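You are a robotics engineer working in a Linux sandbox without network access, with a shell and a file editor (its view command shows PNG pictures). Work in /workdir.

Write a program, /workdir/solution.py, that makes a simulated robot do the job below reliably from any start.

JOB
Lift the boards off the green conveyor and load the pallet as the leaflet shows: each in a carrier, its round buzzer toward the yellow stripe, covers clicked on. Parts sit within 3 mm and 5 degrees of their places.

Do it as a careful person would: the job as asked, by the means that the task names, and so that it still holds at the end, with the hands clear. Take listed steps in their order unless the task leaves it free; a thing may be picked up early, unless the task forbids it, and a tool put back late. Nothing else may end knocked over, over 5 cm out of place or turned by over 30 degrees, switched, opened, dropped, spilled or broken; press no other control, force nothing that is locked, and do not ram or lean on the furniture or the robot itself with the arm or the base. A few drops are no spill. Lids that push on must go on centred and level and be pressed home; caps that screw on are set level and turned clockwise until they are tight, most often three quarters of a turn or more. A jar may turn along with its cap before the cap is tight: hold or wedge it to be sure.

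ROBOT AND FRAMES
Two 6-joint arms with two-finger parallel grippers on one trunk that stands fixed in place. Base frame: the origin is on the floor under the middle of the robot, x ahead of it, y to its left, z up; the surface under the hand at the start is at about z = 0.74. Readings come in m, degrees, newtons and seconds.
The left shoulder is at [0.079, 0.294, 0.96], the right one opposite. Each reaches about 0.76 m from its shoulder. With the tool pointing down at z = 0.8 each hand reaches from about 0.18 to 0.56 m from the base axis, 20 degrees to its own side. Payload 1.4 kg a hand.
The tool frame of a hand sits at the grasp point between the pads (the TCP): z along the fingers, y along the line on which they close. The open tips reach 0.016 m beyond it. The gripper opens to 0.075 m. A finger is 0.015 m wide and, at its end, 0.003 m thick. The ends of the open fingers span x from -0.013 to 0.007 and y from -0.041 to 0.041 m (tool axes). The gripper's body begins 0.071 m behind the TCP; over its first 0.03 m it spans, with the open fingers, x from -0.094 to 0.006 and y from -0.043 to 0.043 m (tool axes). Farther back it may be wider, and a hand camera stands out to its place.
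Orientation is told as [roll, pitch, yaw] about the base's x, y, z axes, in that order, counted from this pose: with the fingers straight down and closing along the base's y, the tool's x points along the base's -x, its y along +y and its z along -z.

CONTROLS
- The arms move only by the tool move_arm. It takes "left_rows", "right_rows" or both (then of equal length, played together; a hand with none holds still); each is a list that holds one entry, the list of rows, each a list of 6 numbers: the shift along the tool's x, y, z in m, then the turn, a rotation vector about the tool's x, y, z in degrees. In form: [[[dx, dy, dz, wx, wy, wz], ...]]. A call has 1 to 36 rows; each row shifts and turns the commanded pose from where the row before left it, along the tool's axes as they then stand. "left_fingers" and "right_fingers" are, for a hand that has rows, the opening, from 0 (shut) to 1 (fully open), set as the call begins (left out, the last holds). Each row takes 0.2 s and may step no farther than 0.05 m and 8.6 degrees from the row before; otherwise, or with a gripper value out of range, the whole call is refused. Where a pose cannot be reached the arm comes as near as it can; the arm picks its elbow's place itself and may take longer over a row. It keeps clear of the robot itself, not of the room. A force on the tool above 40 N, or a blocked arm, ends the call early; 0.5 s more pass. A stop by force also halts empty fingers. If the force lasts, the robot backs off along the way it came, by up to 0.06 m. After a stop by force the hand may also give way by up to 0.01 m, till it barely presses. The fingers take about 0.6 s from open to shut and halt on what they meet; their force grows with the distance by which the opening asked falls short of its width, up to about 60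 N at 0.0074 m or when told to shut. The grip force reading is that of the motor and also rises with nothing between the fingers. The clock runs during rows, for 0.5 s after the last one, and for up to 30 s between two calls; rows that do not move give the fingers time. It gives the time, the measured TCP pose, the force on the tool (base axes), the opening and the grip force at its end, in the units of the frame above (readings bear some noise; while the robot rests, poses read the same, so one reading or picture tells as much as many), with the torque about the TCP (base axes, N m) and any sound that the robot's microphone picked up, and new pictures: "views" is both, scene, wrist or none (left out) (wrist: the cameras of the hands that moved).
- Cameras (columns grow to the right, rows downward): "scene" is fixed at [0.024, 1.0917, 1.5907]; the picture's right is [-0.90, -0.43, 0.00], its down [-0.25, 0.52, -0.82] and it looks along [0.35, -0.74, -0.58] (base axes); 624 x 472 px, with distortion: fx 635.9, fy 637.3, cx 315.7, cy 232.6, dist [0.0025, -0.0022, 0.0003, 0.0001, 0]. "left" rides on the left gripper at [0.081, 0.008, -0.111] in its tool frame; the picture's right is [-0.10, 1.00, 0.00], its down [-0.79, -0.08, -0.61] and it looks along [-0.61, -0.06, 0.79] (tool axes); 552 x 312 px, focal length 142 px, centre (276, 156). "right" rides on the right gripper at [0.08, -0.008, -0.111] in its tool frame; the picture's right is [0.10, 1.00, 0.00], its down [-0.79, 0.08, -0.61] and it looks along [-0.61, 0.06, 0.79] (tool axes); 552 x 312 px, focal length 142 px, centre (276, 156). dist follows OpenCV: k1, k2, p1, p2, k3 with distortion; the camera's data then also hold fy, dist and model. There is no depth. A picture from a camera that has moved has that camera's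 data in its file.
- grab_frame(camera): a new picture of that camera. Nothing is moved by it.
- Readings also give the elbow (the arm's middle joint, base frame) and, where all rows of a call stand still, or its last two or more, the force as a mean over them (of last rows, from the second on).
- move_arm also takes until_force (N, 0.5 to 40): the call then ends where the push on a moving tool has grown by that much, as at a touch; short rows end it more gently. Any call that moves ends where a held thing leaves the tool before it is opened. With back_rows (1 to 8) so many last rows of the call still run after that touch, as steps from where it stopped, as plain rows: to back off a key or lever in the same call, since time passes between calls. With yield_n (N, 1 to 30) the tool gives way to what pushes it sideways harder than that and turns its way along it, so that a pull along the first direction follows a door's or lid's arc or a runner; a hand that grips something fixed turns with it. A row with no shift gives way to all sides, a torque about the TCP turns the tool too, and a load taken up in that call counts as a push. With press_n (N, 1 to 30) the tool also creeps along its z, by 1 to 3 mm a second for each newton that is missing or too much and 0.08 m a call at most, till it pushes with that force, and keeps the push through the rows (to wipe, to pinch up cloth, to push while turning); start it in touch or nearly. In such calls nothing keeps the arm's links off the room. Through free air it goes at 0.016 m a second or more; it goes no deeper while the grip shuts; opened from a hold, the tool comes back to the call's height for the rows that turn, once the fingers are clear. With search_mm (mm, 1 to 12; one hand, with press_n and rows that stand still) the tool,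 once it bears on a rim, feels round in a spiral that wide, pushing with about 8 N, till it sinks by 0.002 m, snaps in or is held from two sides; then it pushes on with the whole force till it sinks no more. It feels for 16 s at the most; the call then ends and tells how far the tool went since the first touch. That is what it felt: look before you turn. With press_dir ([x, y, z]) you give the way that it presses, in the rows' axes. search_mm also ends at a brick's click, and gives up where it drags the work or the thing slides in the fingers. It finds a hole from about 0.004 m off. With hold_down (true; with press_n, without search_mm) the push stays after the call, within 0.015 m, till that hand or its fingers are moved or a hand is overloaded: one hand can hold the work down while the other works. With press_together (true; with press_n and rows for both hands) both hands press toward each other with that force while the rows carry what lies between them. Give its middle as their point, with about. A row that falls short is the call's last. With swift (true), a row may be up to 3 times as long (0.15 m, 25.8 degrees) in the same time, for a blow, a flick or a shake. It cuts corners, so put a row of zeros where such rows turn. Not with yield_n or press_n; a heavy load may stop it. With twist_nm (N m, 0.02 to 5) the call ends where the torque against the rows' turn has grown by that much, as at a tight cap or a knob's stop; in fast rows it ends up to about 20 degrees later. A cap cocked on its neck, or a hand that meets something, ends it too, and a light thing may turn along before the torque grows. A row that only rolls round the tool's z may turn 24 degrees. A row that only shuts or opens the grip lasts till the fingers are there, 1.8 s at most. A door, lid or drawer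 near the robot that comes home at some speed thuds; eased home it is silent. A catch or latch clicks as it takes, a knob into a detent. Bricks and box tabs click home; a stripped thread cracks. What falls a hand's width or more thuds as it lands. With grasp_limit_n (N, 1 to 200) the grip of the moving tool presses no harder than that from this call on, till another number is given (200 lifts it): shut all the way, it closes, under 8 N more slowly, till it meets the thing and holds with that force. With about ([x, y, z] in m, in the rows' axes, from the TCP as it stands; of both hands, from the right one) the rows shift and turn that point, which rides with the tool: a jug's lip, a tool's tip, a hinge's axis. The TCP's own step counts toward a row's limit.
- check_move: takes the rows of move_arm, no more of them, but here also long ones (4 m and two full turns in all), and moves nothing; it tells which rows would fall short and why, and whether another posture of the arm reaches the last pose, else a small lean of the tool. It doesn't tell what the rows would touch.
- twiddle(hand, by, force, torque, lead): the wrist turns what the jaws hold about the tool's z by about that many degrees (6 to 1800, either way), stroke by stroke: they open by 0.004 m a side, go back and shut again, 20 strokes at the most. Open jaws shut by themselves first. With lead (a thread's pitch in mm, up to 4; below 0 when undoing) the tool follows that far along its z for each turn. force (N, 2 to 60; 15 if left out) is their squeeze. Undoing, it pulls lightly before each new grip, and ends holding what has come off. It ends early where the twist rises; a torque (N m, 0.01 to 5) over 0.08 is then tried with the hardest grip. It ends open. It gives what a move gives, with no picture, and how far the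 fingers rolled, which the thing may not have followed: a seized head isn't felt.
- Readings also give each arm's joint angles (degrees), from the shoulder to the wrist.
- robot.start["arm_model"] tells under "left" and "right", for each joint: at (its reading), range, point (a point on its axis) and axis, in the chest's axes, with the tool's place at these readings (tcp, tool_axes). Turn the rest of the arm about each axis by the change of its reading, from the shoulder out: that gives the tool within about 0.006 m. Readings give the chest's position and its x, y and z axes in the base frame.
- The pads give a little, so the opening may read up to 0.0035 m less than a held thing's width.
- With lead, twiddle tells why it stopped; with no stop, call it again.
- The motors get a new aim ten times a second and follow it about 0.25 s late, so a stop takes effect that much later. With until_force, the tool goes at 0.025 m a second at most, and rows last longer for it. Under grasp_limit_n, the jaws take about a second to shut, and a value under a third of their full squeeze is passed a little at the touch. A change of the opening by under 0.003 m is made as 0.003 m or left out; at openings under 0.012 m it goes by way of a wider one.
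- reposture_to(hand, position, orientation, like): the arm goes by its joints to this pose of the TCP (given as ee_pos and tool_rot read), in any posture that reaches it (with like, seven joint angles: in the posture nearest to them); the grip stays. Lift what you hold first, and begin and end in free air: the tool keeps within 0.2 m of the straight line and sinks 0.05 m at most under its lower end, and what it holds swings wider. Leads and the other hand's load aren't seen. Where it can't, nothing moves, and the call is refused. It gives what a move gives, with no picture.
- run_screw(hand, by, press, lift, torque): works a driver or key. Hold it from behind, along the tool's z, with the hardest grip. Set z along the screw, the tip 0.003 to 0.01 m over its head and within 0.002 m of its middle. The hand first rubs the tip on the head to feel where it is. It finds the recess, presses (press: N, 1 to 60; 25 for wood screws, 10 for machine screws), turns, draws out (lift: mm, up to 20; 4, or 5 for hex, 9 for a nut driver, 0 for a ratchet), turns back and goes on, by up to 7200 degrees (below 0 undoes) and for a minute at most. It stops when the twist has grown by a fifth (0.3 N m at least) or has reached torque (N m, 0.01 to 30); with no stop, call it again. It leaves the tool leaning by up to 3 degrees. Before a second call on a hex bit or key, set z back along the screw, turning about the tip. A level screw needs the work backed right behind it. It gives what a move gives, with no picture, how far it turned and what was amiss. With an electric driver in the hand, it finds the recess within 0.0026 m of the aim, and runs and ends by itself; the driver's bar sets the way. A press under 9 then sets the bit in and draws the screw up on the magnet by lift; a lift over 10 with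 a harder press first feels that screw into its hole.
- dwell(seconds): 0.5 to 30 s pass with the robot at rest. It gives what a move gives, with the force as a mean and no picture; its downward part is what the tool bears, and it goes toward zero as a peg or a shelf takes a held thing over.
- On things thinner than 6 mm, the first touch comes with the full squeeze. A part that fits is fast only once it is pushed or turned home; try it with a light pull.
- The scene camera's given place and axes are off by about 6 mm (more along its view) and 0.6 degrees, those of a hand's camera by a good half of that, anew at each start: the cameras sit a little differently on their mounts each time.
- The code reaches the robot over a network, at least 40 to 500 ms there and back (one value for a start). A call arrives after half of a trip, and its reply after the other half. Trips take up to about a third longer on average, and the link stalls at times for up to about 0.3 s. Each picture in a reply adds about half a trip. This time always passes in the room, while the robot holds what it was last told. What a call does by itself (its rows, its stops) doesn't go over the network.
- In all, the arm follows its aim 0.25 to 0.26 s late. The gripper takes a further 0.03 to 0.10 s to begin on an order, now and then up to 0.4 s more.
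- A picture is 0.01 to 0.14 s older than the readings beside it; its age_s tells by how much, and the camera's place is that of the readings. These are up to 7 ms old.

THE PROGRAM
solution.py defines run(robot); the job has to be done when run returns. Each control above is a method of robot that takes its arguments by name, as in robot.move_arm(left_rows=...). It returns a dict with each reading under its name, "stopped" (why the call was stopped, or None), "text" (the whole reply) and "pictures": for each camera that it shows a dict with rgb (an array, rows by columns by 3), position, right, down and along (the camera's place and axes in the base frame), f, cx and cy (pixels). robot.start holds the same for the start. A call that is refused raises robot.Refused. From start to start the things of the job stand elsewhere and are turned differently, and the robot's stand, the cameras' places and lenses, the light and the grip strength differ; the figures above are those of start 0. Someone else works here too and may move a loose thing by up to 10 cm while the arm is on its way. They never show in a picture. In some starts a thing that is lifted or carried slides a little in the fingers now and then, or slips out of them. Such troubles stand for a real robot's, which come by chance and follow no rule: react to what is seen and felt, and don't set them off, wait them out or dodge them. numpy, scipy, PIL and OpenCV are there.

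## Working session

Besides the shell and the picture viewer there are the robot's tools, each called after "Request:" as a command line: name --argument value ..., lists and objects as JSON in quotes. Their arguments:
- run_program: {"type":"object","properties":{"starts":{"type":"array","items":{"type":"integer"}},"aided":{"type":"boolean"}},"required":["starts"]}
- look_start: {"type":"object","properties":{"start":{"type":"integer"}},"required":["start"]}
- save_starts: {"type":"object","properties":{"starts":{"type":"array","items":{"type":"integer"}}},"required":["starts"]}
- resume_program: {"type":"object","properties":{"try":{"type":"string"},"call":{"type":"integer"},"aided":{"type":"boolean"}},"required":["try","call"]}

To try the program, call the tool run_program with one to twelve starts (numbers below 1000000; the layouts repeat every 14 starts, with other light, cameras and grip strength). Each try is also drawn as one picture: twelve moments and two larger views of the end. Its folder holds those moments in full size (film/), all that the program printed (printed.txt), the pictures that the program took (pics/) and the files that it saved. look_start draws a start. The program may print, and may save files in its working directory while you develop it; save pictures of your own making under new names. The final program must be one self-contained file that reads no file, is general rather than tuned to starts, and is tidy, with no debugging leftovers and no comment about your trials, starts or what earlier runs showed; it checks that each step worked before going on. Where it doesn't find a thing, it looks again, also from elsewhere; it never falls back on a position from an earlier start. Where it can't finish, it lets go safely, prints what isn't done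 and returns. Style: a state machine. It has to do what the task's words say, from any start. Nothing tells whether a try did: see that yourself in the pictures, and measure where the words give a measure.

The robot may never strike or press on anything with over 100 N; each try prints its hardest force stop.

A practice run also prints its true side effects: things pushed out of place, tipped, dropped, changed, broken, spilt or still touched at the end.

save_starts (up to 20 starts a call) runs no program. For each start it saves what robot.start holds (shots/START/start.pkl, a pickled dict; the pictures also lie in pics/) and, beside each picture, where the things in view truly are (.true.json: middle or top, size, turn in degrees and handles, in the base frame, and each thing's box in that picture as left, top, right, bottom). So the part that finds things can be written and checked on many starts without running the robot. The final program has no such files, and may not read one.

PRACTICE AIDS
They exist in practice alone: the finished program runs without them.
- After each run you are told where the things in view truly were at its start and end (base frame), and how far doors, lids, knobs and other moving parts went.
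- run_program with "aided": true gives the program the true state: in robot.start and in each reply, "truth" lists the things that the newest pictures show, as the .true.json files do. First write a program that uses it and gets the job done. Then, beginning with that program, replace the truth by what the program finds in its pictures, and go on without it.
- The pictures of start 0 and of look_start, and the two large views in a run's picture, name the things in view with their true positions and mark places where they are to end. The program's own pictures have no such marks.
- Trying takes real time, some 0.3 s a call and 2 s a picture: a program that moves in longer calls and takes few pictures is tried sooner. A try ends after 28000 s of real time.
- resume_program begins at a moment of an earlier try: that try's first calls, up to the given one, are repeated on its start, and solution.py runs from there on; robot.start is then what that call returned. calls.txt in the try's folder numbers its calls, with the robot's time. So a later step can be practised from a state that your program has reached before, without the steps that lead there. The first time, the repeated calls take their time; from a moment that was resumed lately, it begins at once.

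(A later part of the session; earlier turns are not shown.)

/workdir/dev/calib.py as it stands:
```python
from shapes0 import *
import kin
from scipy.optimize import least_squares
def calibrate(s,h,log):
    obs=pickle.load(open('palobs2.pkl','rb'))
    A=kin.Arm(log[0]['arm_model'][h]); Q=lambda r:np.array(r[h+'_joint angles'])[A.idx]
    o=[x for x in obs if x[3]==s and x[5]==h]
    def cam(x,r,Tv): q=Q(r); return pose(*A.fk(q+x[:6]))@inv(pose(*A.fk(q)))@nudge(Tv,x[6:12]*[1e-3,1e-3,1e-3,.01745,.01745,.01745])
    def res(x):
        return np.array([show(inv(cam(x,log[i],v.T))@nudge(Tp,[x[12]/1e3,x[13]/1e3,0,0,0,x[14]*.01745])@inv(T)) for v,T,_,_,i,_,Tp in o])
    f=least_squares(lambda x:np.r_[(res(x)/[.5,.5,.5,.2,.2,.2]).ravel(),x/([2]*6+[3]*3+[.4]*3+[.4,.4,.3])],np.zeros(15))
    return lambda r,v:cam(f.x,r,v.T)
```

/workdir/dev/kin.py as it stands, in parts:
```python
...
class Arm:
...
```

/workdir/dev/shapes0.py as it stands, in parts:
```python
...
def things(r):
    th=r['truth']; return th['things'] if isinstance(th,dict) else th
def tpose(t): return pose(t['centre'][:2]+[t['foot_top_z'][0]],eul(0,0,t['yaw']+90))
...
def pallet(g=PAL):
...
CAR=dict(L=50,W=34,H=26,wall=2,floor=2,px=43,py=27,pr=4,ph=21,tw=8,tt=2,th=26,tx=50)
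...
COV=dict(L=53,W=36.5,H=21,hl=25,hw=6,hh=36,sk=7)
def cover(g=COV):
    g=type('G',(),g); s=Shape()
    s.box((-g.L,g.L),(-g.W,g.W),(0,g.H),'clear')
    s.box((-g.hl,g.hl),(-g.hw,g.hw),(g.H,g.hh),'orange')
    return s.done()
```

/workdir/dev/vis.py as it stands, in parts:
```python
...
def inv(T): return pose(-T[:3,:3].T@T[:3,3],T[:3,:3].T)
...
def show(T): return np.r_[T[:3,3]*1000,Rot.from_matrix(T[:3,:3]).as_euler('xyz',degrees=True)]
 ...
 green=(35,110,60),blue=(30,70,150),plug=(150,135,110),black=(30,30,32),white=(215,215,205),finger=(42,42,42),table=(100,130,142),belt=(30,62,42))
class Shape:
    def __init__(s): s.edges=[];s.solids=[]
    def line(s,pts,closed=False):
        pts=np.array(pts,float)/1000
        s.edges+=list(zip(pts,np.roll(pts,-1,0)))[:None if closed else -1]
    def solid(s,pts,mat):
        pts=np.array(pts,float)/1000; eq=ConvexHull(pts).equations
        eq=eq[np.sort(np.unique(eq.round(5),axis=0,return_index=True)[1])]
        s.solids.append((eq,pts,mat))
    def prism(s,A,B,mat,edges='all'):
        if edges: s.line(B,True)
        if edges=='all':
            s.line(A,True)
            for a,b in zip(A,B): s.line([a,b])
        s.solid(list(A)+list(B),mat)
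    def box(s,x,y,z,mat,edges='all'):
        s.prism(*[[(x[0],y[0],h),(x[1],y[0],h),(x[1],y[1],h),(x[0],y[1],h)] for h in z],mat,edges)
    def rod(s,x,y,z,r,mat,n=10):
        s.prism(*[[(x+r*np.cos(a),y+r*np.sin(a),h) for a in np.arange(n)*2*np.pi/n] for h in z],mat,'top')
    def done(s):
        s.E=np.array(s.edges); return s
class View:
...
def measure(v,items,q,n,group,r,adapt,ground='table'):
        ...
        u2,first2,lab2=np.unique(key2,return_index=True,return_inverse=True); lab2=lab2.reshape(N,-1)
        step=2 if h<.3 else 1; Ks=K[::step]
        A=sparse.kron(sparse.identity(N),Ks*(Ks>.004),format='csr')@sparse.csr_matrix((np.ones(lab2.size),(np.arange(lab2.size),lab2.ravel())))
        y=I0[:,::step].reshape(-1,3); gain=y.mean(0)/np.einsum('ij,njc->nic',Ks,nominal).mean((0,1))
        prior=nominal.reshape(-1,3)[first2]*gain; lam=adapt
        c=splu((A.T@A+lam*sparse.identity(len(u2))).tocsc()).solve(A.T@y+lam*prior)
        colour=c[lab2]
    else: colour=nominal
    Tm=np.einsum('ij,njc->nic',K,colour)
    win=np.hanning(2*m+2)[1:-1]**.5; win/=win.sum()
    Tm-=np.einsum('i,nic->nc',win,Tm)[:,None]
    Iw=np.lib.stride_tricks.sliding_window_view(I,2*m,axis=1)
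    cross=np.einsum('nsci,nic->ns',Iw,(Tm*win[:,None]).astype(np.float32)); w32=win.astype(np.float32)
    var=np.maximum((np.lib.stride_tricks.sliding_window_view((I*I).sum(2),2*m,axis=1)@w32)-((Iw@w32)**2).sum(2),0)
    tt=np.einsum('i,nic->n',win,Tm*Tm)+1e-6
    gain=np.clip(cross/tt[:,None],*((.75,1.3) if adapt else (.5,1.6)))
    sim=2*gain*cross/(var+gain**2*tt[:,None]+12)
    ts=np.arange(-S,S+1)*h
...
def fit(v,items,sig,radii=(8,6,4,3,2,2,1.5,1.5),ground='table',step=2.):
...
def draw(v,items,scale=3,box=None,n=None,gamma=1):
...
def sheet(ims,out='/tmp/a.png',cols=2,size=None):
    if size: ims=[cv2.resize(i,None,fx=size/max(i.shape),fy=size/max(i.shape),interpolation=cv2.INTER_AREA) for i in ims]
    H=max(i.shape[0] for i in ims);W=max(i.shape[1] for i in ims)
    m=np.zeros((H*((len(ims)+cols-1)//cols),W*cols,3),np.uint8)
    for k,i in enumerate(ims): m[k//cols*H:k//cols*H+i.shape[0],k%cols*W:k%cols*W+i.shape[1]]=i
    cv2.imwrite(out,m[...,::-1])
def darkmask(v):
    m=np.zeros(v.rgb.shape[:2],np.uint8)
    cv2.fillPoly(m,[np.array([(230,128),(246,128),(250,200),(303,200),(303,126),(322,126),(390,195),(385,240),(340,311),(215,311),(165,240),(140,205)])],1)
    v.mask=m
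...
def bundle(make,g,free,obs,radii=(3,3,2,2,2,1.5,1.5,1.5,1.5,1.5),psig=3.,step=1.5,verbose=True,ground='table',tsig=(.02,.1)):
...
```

View /tmp/a.png

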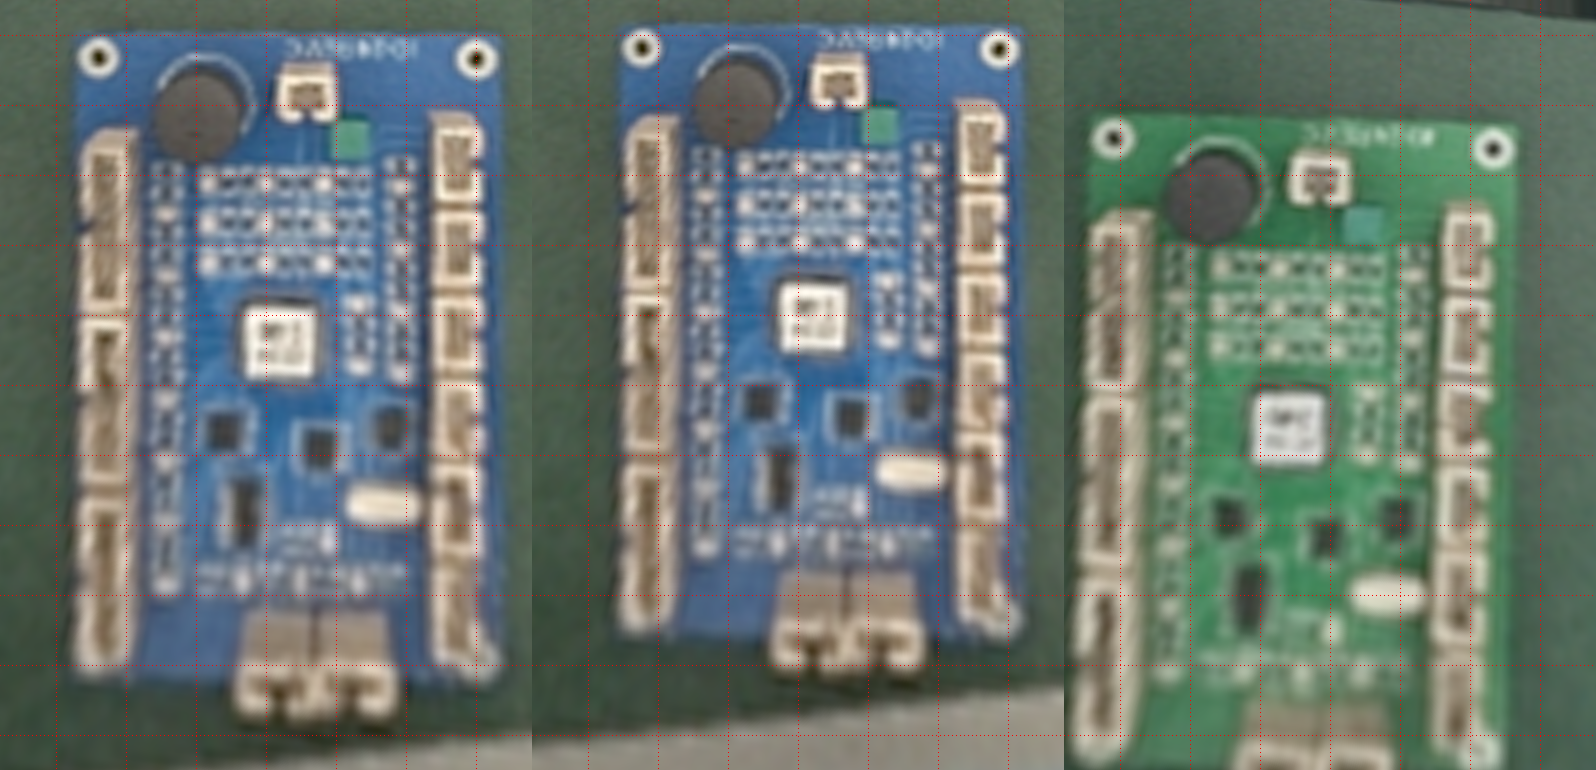

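```bash
cd /workdir/dev; python3 - <<'EOF'
import re
s=open('vis.py').read()
# work in luma + damped chroma
s=s.replace("class Shape:","YCC=np.array([[.299,.587,.114],[-.169,-.331,.5],[.5,-.419,-.081]],np.float32)\nclass Shape:")
s=s.replace("    Tm=np.einsum('ij,njc->nic',K,colour)\n","    M=(YCC*np.array([[1.7],[1.],[1.]])*(1 if r<=2 else np.array([[1],[2],[2]]))).astype(np.float32); colour=colour@M.T; I=I@M.T\n    Tm=np.einsum('ij,njc->nic',K,colour)\n")
open('vis.py','w').write(s)
EOF
cat >> shapes0.py <<'EOF'
BRD=dict(L=47,W=31,t=1.6,rx=43.3,ry=27.4,rr=3,bx=-37,by=-12.5,br=6.2,bh=11,ch=8.6,a0=-33.5,a1=38,ay0=-28.5,ay1=-22.5,b0=-35.5,b1=38,by0=21.5,by1=27.5,
 n0=-43,n1=-37,ny0=-1.5,ny1=6.5,f0=37,f1=43,fy0=-6,fy1=14.5,lx=-3.5,ly=-1.3,ls=5.3,lh=3,c1x=10,c1y=-9.3,c2x=13,c2y=4.5,c3x=22,c3y=-6.7,kx=20,ky=13)
def board(g=BRD,col='green'):
    g=type('G',(),g); s=Shape()
    s.box((-g.L,g.L),(-g.W,g.W),(0,g.t),col)
    for a in(-1,1):
        for b in(-1,1): s.rod(a*g.rx,b*g.ry,(1,g.t+.1),g.rr,'white',8); s.rod(a*g.rx,b*g.ry,(1,g.t+.2),1.4,'black',5)
    s.rod(g.bx,g.by,(g.t,g.bh),g.br,'black')
    for x,y in(((g.a0,g.a1),(g.ay0,g.ay1)),((g.b0,g.b1),(g.by0,g.by1)),((g.n0,g.n1),(g.ny0,g.ny1)),((g.f0,g.f1),(g.fy0,g.fy1))): s.box(x,y,(g.t,g.ch),'plug')
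    s.box((g.lx-g.ls,g.lx+g.ls),(g.ly-g.ls,g.ly+g.ls),(g.lh-.1,g.lh),'white','top')
    s.box((g.lx-6,g.lx+6),(g.ly-6,g.ly+6),(g.t,g.lh-.1),'black',None)
    for x,y,a,b in((g.c1x,g.c1y,2.3,2.3),(g.c2x,g.c2y,2.3,2.3),(g.c3x,g.c3y,4.8,2)): s.box((x-a,x+a),(y-b,y+b),(g.t,3),'black','top')
    return s.done()
EOF
cat > t10.py <<'EOF'
from calib import *
logs={s:pickle.load(open(f'../runs/005_start{s}/log.pkl','rb')) for s in(3,12)}
cams={(s,h):calibrate(s,h,logs[s]) for s in logs for h in('left','right')}
CAR.update(L=50,W=34,H=26,wall=1.8,floor=2,px=42,py=27.7,pr=4.4,ph=21,tw=6.3,tt=2,th=24,tx=50)
COV.update(H=22,hl=26,hw=6.3,hh=36)
for name,key,make,G,free,gr in[('board','controller',board,BRD,[k for k in BRD if k not in('L','W','t')],'belt'),('carrier','carrier',carrier,CAR,['L','H','wall','floor','px','py','pr','ph','tw','tt','th','tx'],'table'),('cover','cover',cover,COV,['W','H','hl','hw','hh'],'table')]:
    ob=[]
    for s in logs:
        for r in logs[s][1:]:
            if r['tag']!=name: continue
            h=r['hand']; v=View(r['pictures'][h]); darkmask(v); Tc=cams[s,h](r,v)
            t=min([t for t in things(r) if key in t['name']],key=lambda t:np.linalg.norm(np.array(t['centre'][:2])-r['cmd'][:2,3])); To=tpose(t)
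            if 'blue' in t['name']: continue
            T,q,n=fit(v,[(make(G),inv(Tc)@To)],[.006]*3+[.01]*3,radii=(10,8,6,4,3,2,2),ground=gr)
            if q>.35: ob.append([v,T,(),Tc,To,s])
    g=bundle(make,G,free,ob,radii=[3]*2+[2]*4+[1.5]*5,ground=gr)
    for o in ob[::3]: print(o[5],show(inv(o[4])@o[3]@o[1]))
    pickle.dump((g,ob),open(name+'.pkl','wb'))
    k=np.argsort([np.linalg.norm(x[1][:3,3]) for x in ob])[[0,4,8]]
    sheet([draw(ob[i][0],[(make(g),ob[i][1])],6,box='auto',gamma=.8) for i in k],f'/tmp/{name}.png',cols=3,size=520)
a=np.vstack([cv2.resize(cv2.imread(f'/tmp/{n}.png'),(1560,520)) for n in('board','carrier')]); cv2.imwrite('/tmp/a.png',a)
EOF
python3 t10.py
```

```text
rx=44.09~0.03 ry=27.96~0.04 rr=2.99~0.02 bx=-36.99~0.12 by=-12.39~0.07 br=6.63~0.05 bh=11.15~0.18 ch=10.79~0.06 a0=-33.62~0.06 a1=38.43~0.20 ay0=-28.29~0.04 ay1=-21.37~0.04 b0=-36.20~0.06 b1=38.21~0.21 by0=20.47~0.04 by1=27.43~0.05 n0=-43.25~0.04 n1=-37.08~0.07 ny0=-0.94~0.05 ny1=6.90~0.06 f0=37.67~0.15 f1=44.14~0.16 fy0=-5.90~0.13 fy1=15.25~0.14 lx=-2.99~0.12 ly=-0.86~0.06 ls=4.85~0.04 lh=3.57~0.16 c1x=10.80~0.16 c1y=-9.11~0.15 c2x=13.39~0.16 c2y=4.96~0.16 c3x=22.34~0.20 c3y=-5.96~0.09 kx=20.00~1.50 ky=13.00~1.50 [0.76 0.7  0.75 0.78 0.77 0.77 0.67 0.59 0.73 0.75 0.65 0.54]
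3 [10.04 -4.48 -3.39 -1.27 -0.08 -1.65]
3 [10.17 -5.51 -2.95 -0.08 -1.01 -1.58]
12 [-1.12  1.12 -1.55 -0.04 -0.64 -0.22]
12 [-1.55  4.37 -5.61  0.46 -0.55 -0.29]
L=50.17~0.05 H=24.28~0.09 wall=1.81~0.02 floor=0.36~0.05 px=42.06~0.05 py=27.61~0.04 pr=4.37~0.02 ph=19.88~0.08 tw=6.44~0.03 tt=2.00~0.04 th=22.36~0.07 tx=50.42~0.05 [0.76 0.71 0.64 0.65 0.7  0.6  0.64 0.68 0.68 0.68 0.66 0.69 0.75 0.73 0.65 0.5  0.76 0.7  0.7  0.44 0.76 0.72 0.63 0.72]
3 [-0.91 -3.21 -0.23 -2.72 -0.36  0.1 ]
3 [-1.89 -3.83  0.2   2.72 -0.41  0.01]
3 [-1.01 -4.91  2.44 -1.24 -1.3  -0.03]
3 [-3.43 -0.69  1.14 -4.41 -0.24  0.71]
12 [ 1.32 -2.54 -0.29 -1.61 -1.24  0.01]
12 [  1.52 -10.05 -13.46  -5.43   1.24  -0.94]
12 [-0.96 -2.28  1.2  -1.24 -0.96 -0.2 ]
12 [ 0.59 -3.98 -0.25 -1.84 -0.78 -0.23]
W=36.87~0.07 H=20.49~0.07 hl=26.25~0.05 hw=6.42~0.02 hh=34.02~0.11 [0.88 0.9  0.83 0.8  0.86 0.8  0.77 0.82 0.82 0.82 0.74 0.87 0.86 0.83 0.64 0.87 0.94 0.85 0.78 0.74 0.82 0.85 0.88 0.89 0.85 0.76 0.82 0.89 0.86 0.85 0.82 0.91]
3 [ 9.12 -2.62 -1.46  0.76 -1.98 -0.12]
3 [ 8.45 -3.9  -2.47  0.34 -1.38 -0.14]
3 [ 0.73 -4.48 -1.8   0.34 -0.63  0.04]
3 [ 1.52 -1.   -0.04 -0.62 -1.85 -0.37]
3 [-0.44 -0.83 -1.81 -0.15 -1.47 -0.01]
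3 [-1.08 -1.7  -0.44 -0.98 -1.33 -0.32]
12 [ 0.14  3.92  0.42  1.42 -2.57  1.65]
12 [ 1.21  2.77 -1.46  0.49 -1.13  0.72]
12 [ 4.11 -1.45 -1.71  0.23 -1.78  0.08]
12 [ 1.84 -2.26 -1.05 -0.37 -1.11 -0.13]
12 [ 2.39 -2.58 -2.85 -0.25 -0.98 -0.24]
```

View /tmp/a.png

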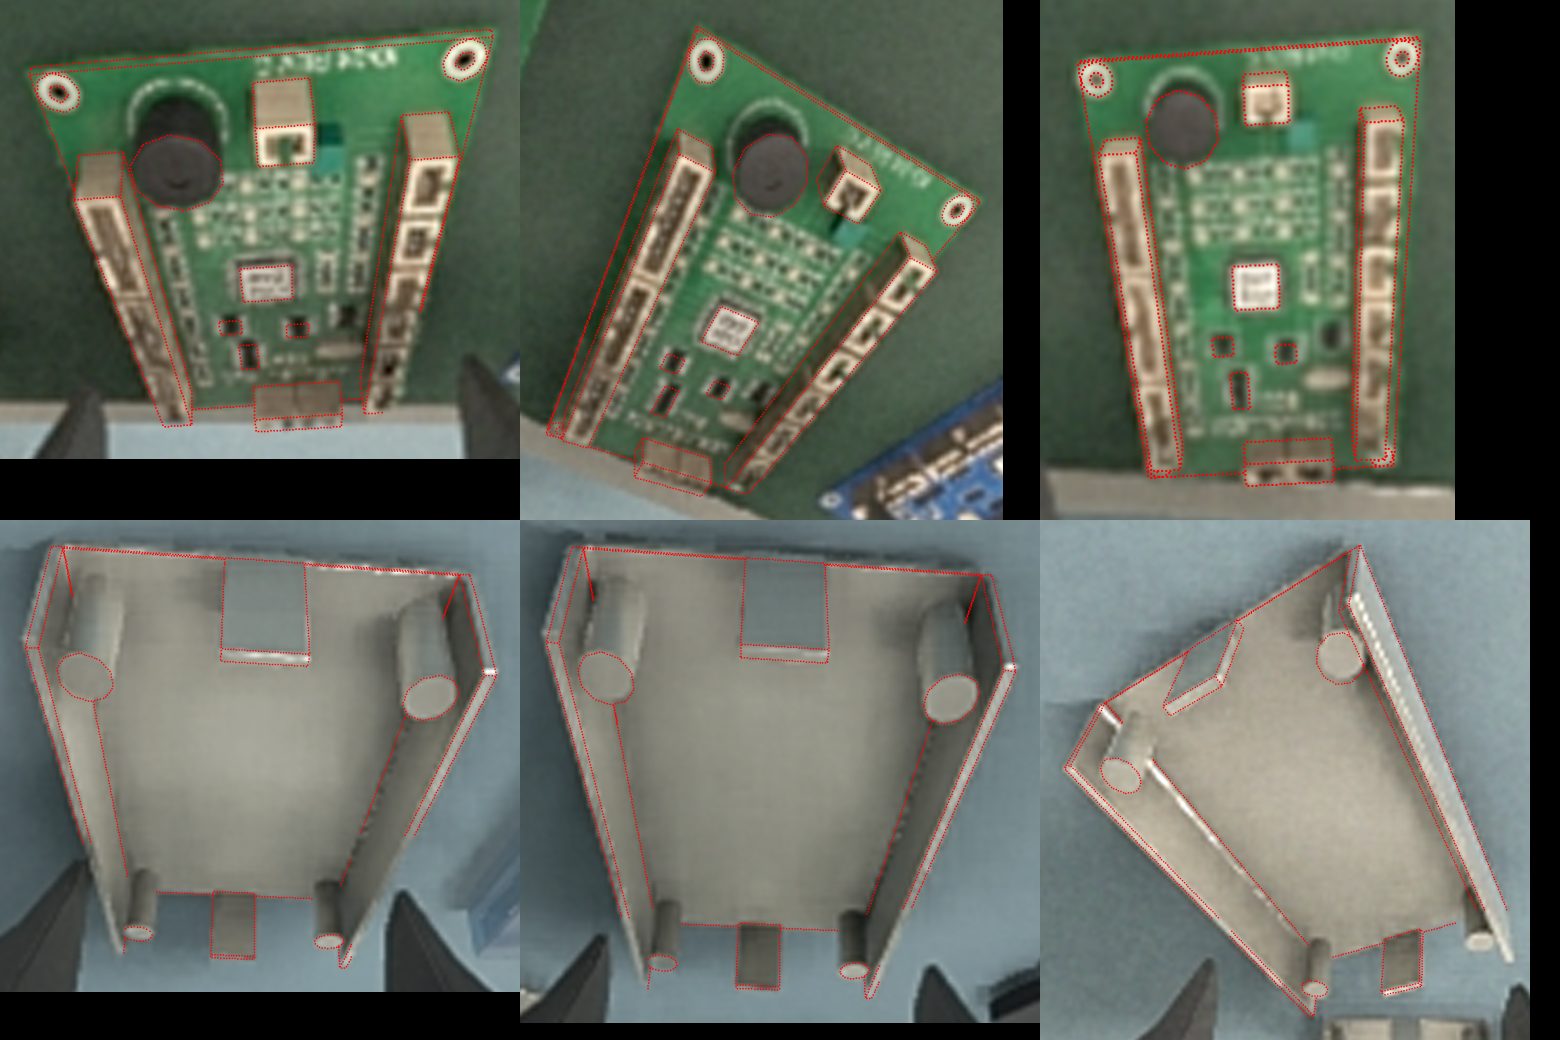

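```bash
cd /workdir/dev; cat > t11.py <<'EOF'
from calib import *
logs={s:pickle.load(open(f'../runs/005_start{s}/log.pkl','rb')) for s in(3,12)}
pal=pickle.load(open('palobs2.pkl','rb'))
gb=pickle.load(open('board.pkl','rb'))[0]; gc=pickle.load(open('cover.pkl','rb'))[0]
for s in(3,):
    log=logs[s];h='left'; cam=calibrate(s,h,log); A=kin.Arm(log[0]['arm_model'][h]); Q=lambda r:np.array(r[h+'_joint angles'])[A.idx]
    for i,r in enumerate(log[1:],1):
        if r['hand']!=h or r['tag'] not in('board','cover','open','finger'): continue
        v=View(r['pictures'][h]); darkmask(v); Tc=cam(r,v); o=''
        for t in things(r):
            To=tpose(t)
            if 'pallet' in t['name']: sh=pallet()
            elif np.linalg.norm(To[:2,3]-r['cmd'][:2,3])>.055: continue
            elif 'controller' in t['name']: sh=board(gb,t['name'].split()[0])
            elif 'cover' in t['name']: sh=cover(gc)
            else: continue
            T,q,n=fit(v,[(sh,inv(Tc)@To)],[.01]*3+[.02]*3,radii=(14,10,8,6,4,3,2,2),ground='belt' if 'contr' in t['name'] else 'table')
            if q>.5 and n>150: o+=f" {t['name'][-6:]} {q:.2f} {(Tc@T-To)[:3,3]*1000} {show(Tc@T@inv(To))[3:]}"
        print(i,Q(r),r[h+'_force'],o)
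EOF
python3 t11.py
```

```text
16 [15.8 61.4 43.8 63.6 92.2 10.1] [-4.7, 1.5, 0.3]  pallet 0.80 [ 3.78 -1.15 -0.17] [-0.08  0.11 -0.88]
17 [16.3 50.6 71.1 33.2 94.5  9.5] [2.2, -1.0, 1.2] 
18 [16.3 50.4 76.7 18.8 95.5  9. ] [0.4, -0.2, 1.1] 
19 [ 14.1  50.7  70.4  29.7  82.3 -14. ] [-0.9, -0.6, -0.1]  pallet 0.74 [ 2.95 -1.34 -0.92] [-0.49 -0.41 -1.12]
20 [ 37.2  71.6  27.3  56.7 123.2  53.2] [-4.0, 3.7, 0.6] 
21 [ 35.5  72.7  31.2  46.1 128.8  49.5] [0.1, -0.2, 0.1] 
22 [ 35.3  73.   34.6  40.1 130.   47.7] [-0.1, -0.6, -0.6] 
23 [ 30.9  71.3  35.6  42.4 107.7  25.8] [-1.0, 0.6, -1.3] 
25 [ 3.1 60.8 35.6 78.  90.4  0.9] [-0.5, 0.2, 0.8]  pallet 0.77 [ 2.86 -0.35  0.02] [ 0.58 -0.73 -1.23]  board 0.77 [ 9.7  -4.83 -2.94] [-0.31 -0.17 -1.48]
26 [ 3.2 63.9 35.9 71.3 90.4  0.7] [-1.7, 0.3, 0.5]  pallet 0.71 [ 4.51 -2.74 -1.49] [ 0.35 -0.31 -0.69]  board 0.75 [10.04 -4.77 -2.01] [-0.4  -0.73 -1.44]
27 [ 3.1 38.7 88.7 24.7 90.3  0.8] [3.0, 0.5, -0.3]   board 0.71 [ 7.71 -4.55 -1.31] [-0.53 -0.67 -1.62]
28 [ 3.8 45.3 69.9 46.2 99.6 28.6] [-4.4, 0.6, 0.3]   board 0.58 [ 5.26 -4.59 -2.17] [-0.47  0.11 -1.22]
29 [-8.2 58.4 41.5 76.1 90.5 -2.1] [-4.8, -0.3, -0.2]  pallet 0.58 [ 3.19 -1.52 -0.46] [ 0.22 -0.26 -0.66]  board 0.77 [10.41 -3.68 -1.14] [ 0.03 -0.65 -1.55]
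30 [-8.1 68.7 25.2 78.5 90.2 -2.5] [1.8, -0.3, 1.3]   board 0.78 [10.57 -4.56 -2.9 ] [ 0.14 -0.82 -1.52]
31 [-8.4 37.  91.8 24.5 88.8 -2.6] [0.1, -0.8, -0.7] 
32 [-7.6 43.6 73.  44.  98.6 25.3] [-3.0, -1.2, -0.6]   board 0.59 [ 6.67 -4.81 -1.66] [-0.35 -0.23 -1.51]
33 [-24.   59.8  37.9  70.8  84.7 -29.5] [-4.6, -2.0, -0.2] 
34 [-23.1  68.5  28.   70.4  83.3 -29.6] [1.0, 0.5, -0.8]   board 0.75 [11.82 -5.58 -4.01] [-0.26 -0.43 -1.2 ]
35 [-25.9  47.7  73.   36.4  74.9 -29.7] [1.4, 1.0, 0.2] 
36 [-23.7  52.5  57.1  48.9  89.4  -1.2] [-3.1, -0.7, -0.7]   board 0.63 [10.31 -4.35 -0.65] [-0.28 -0.18 -1.15]
37 [-10.    7.7 115.4  56.6  89.5  -9.1] [1.3, 0.4, 0.3]  pallet 0.93 [-0.76  0.2  -0.58] [ 0.41  0.22 -1.09]
38 [-10.    7.7 115.5  56.6  89.5  -9.2] [2.4, 0.9, -0.2]  pallet 0.93 [-0.62 -0.26 -1.1 ] [ 0.39  0.17 -1.09]
39 [-10.    7.7 115.5  56.7  89.5  -9.2] [2.9, 0.1, 0.2]  pallet 0.94 [-0.63  0.05 -0.99] [ 0.39  0.24 -1.07]
40 [-10.    7.6 115.5  56.7  89.5  -9.2] [1.2, 0.3, -0.6]  pallet 0.94 [-0.4  -0.58 -1.36] [ 0.32  0.21 -1.08]
```

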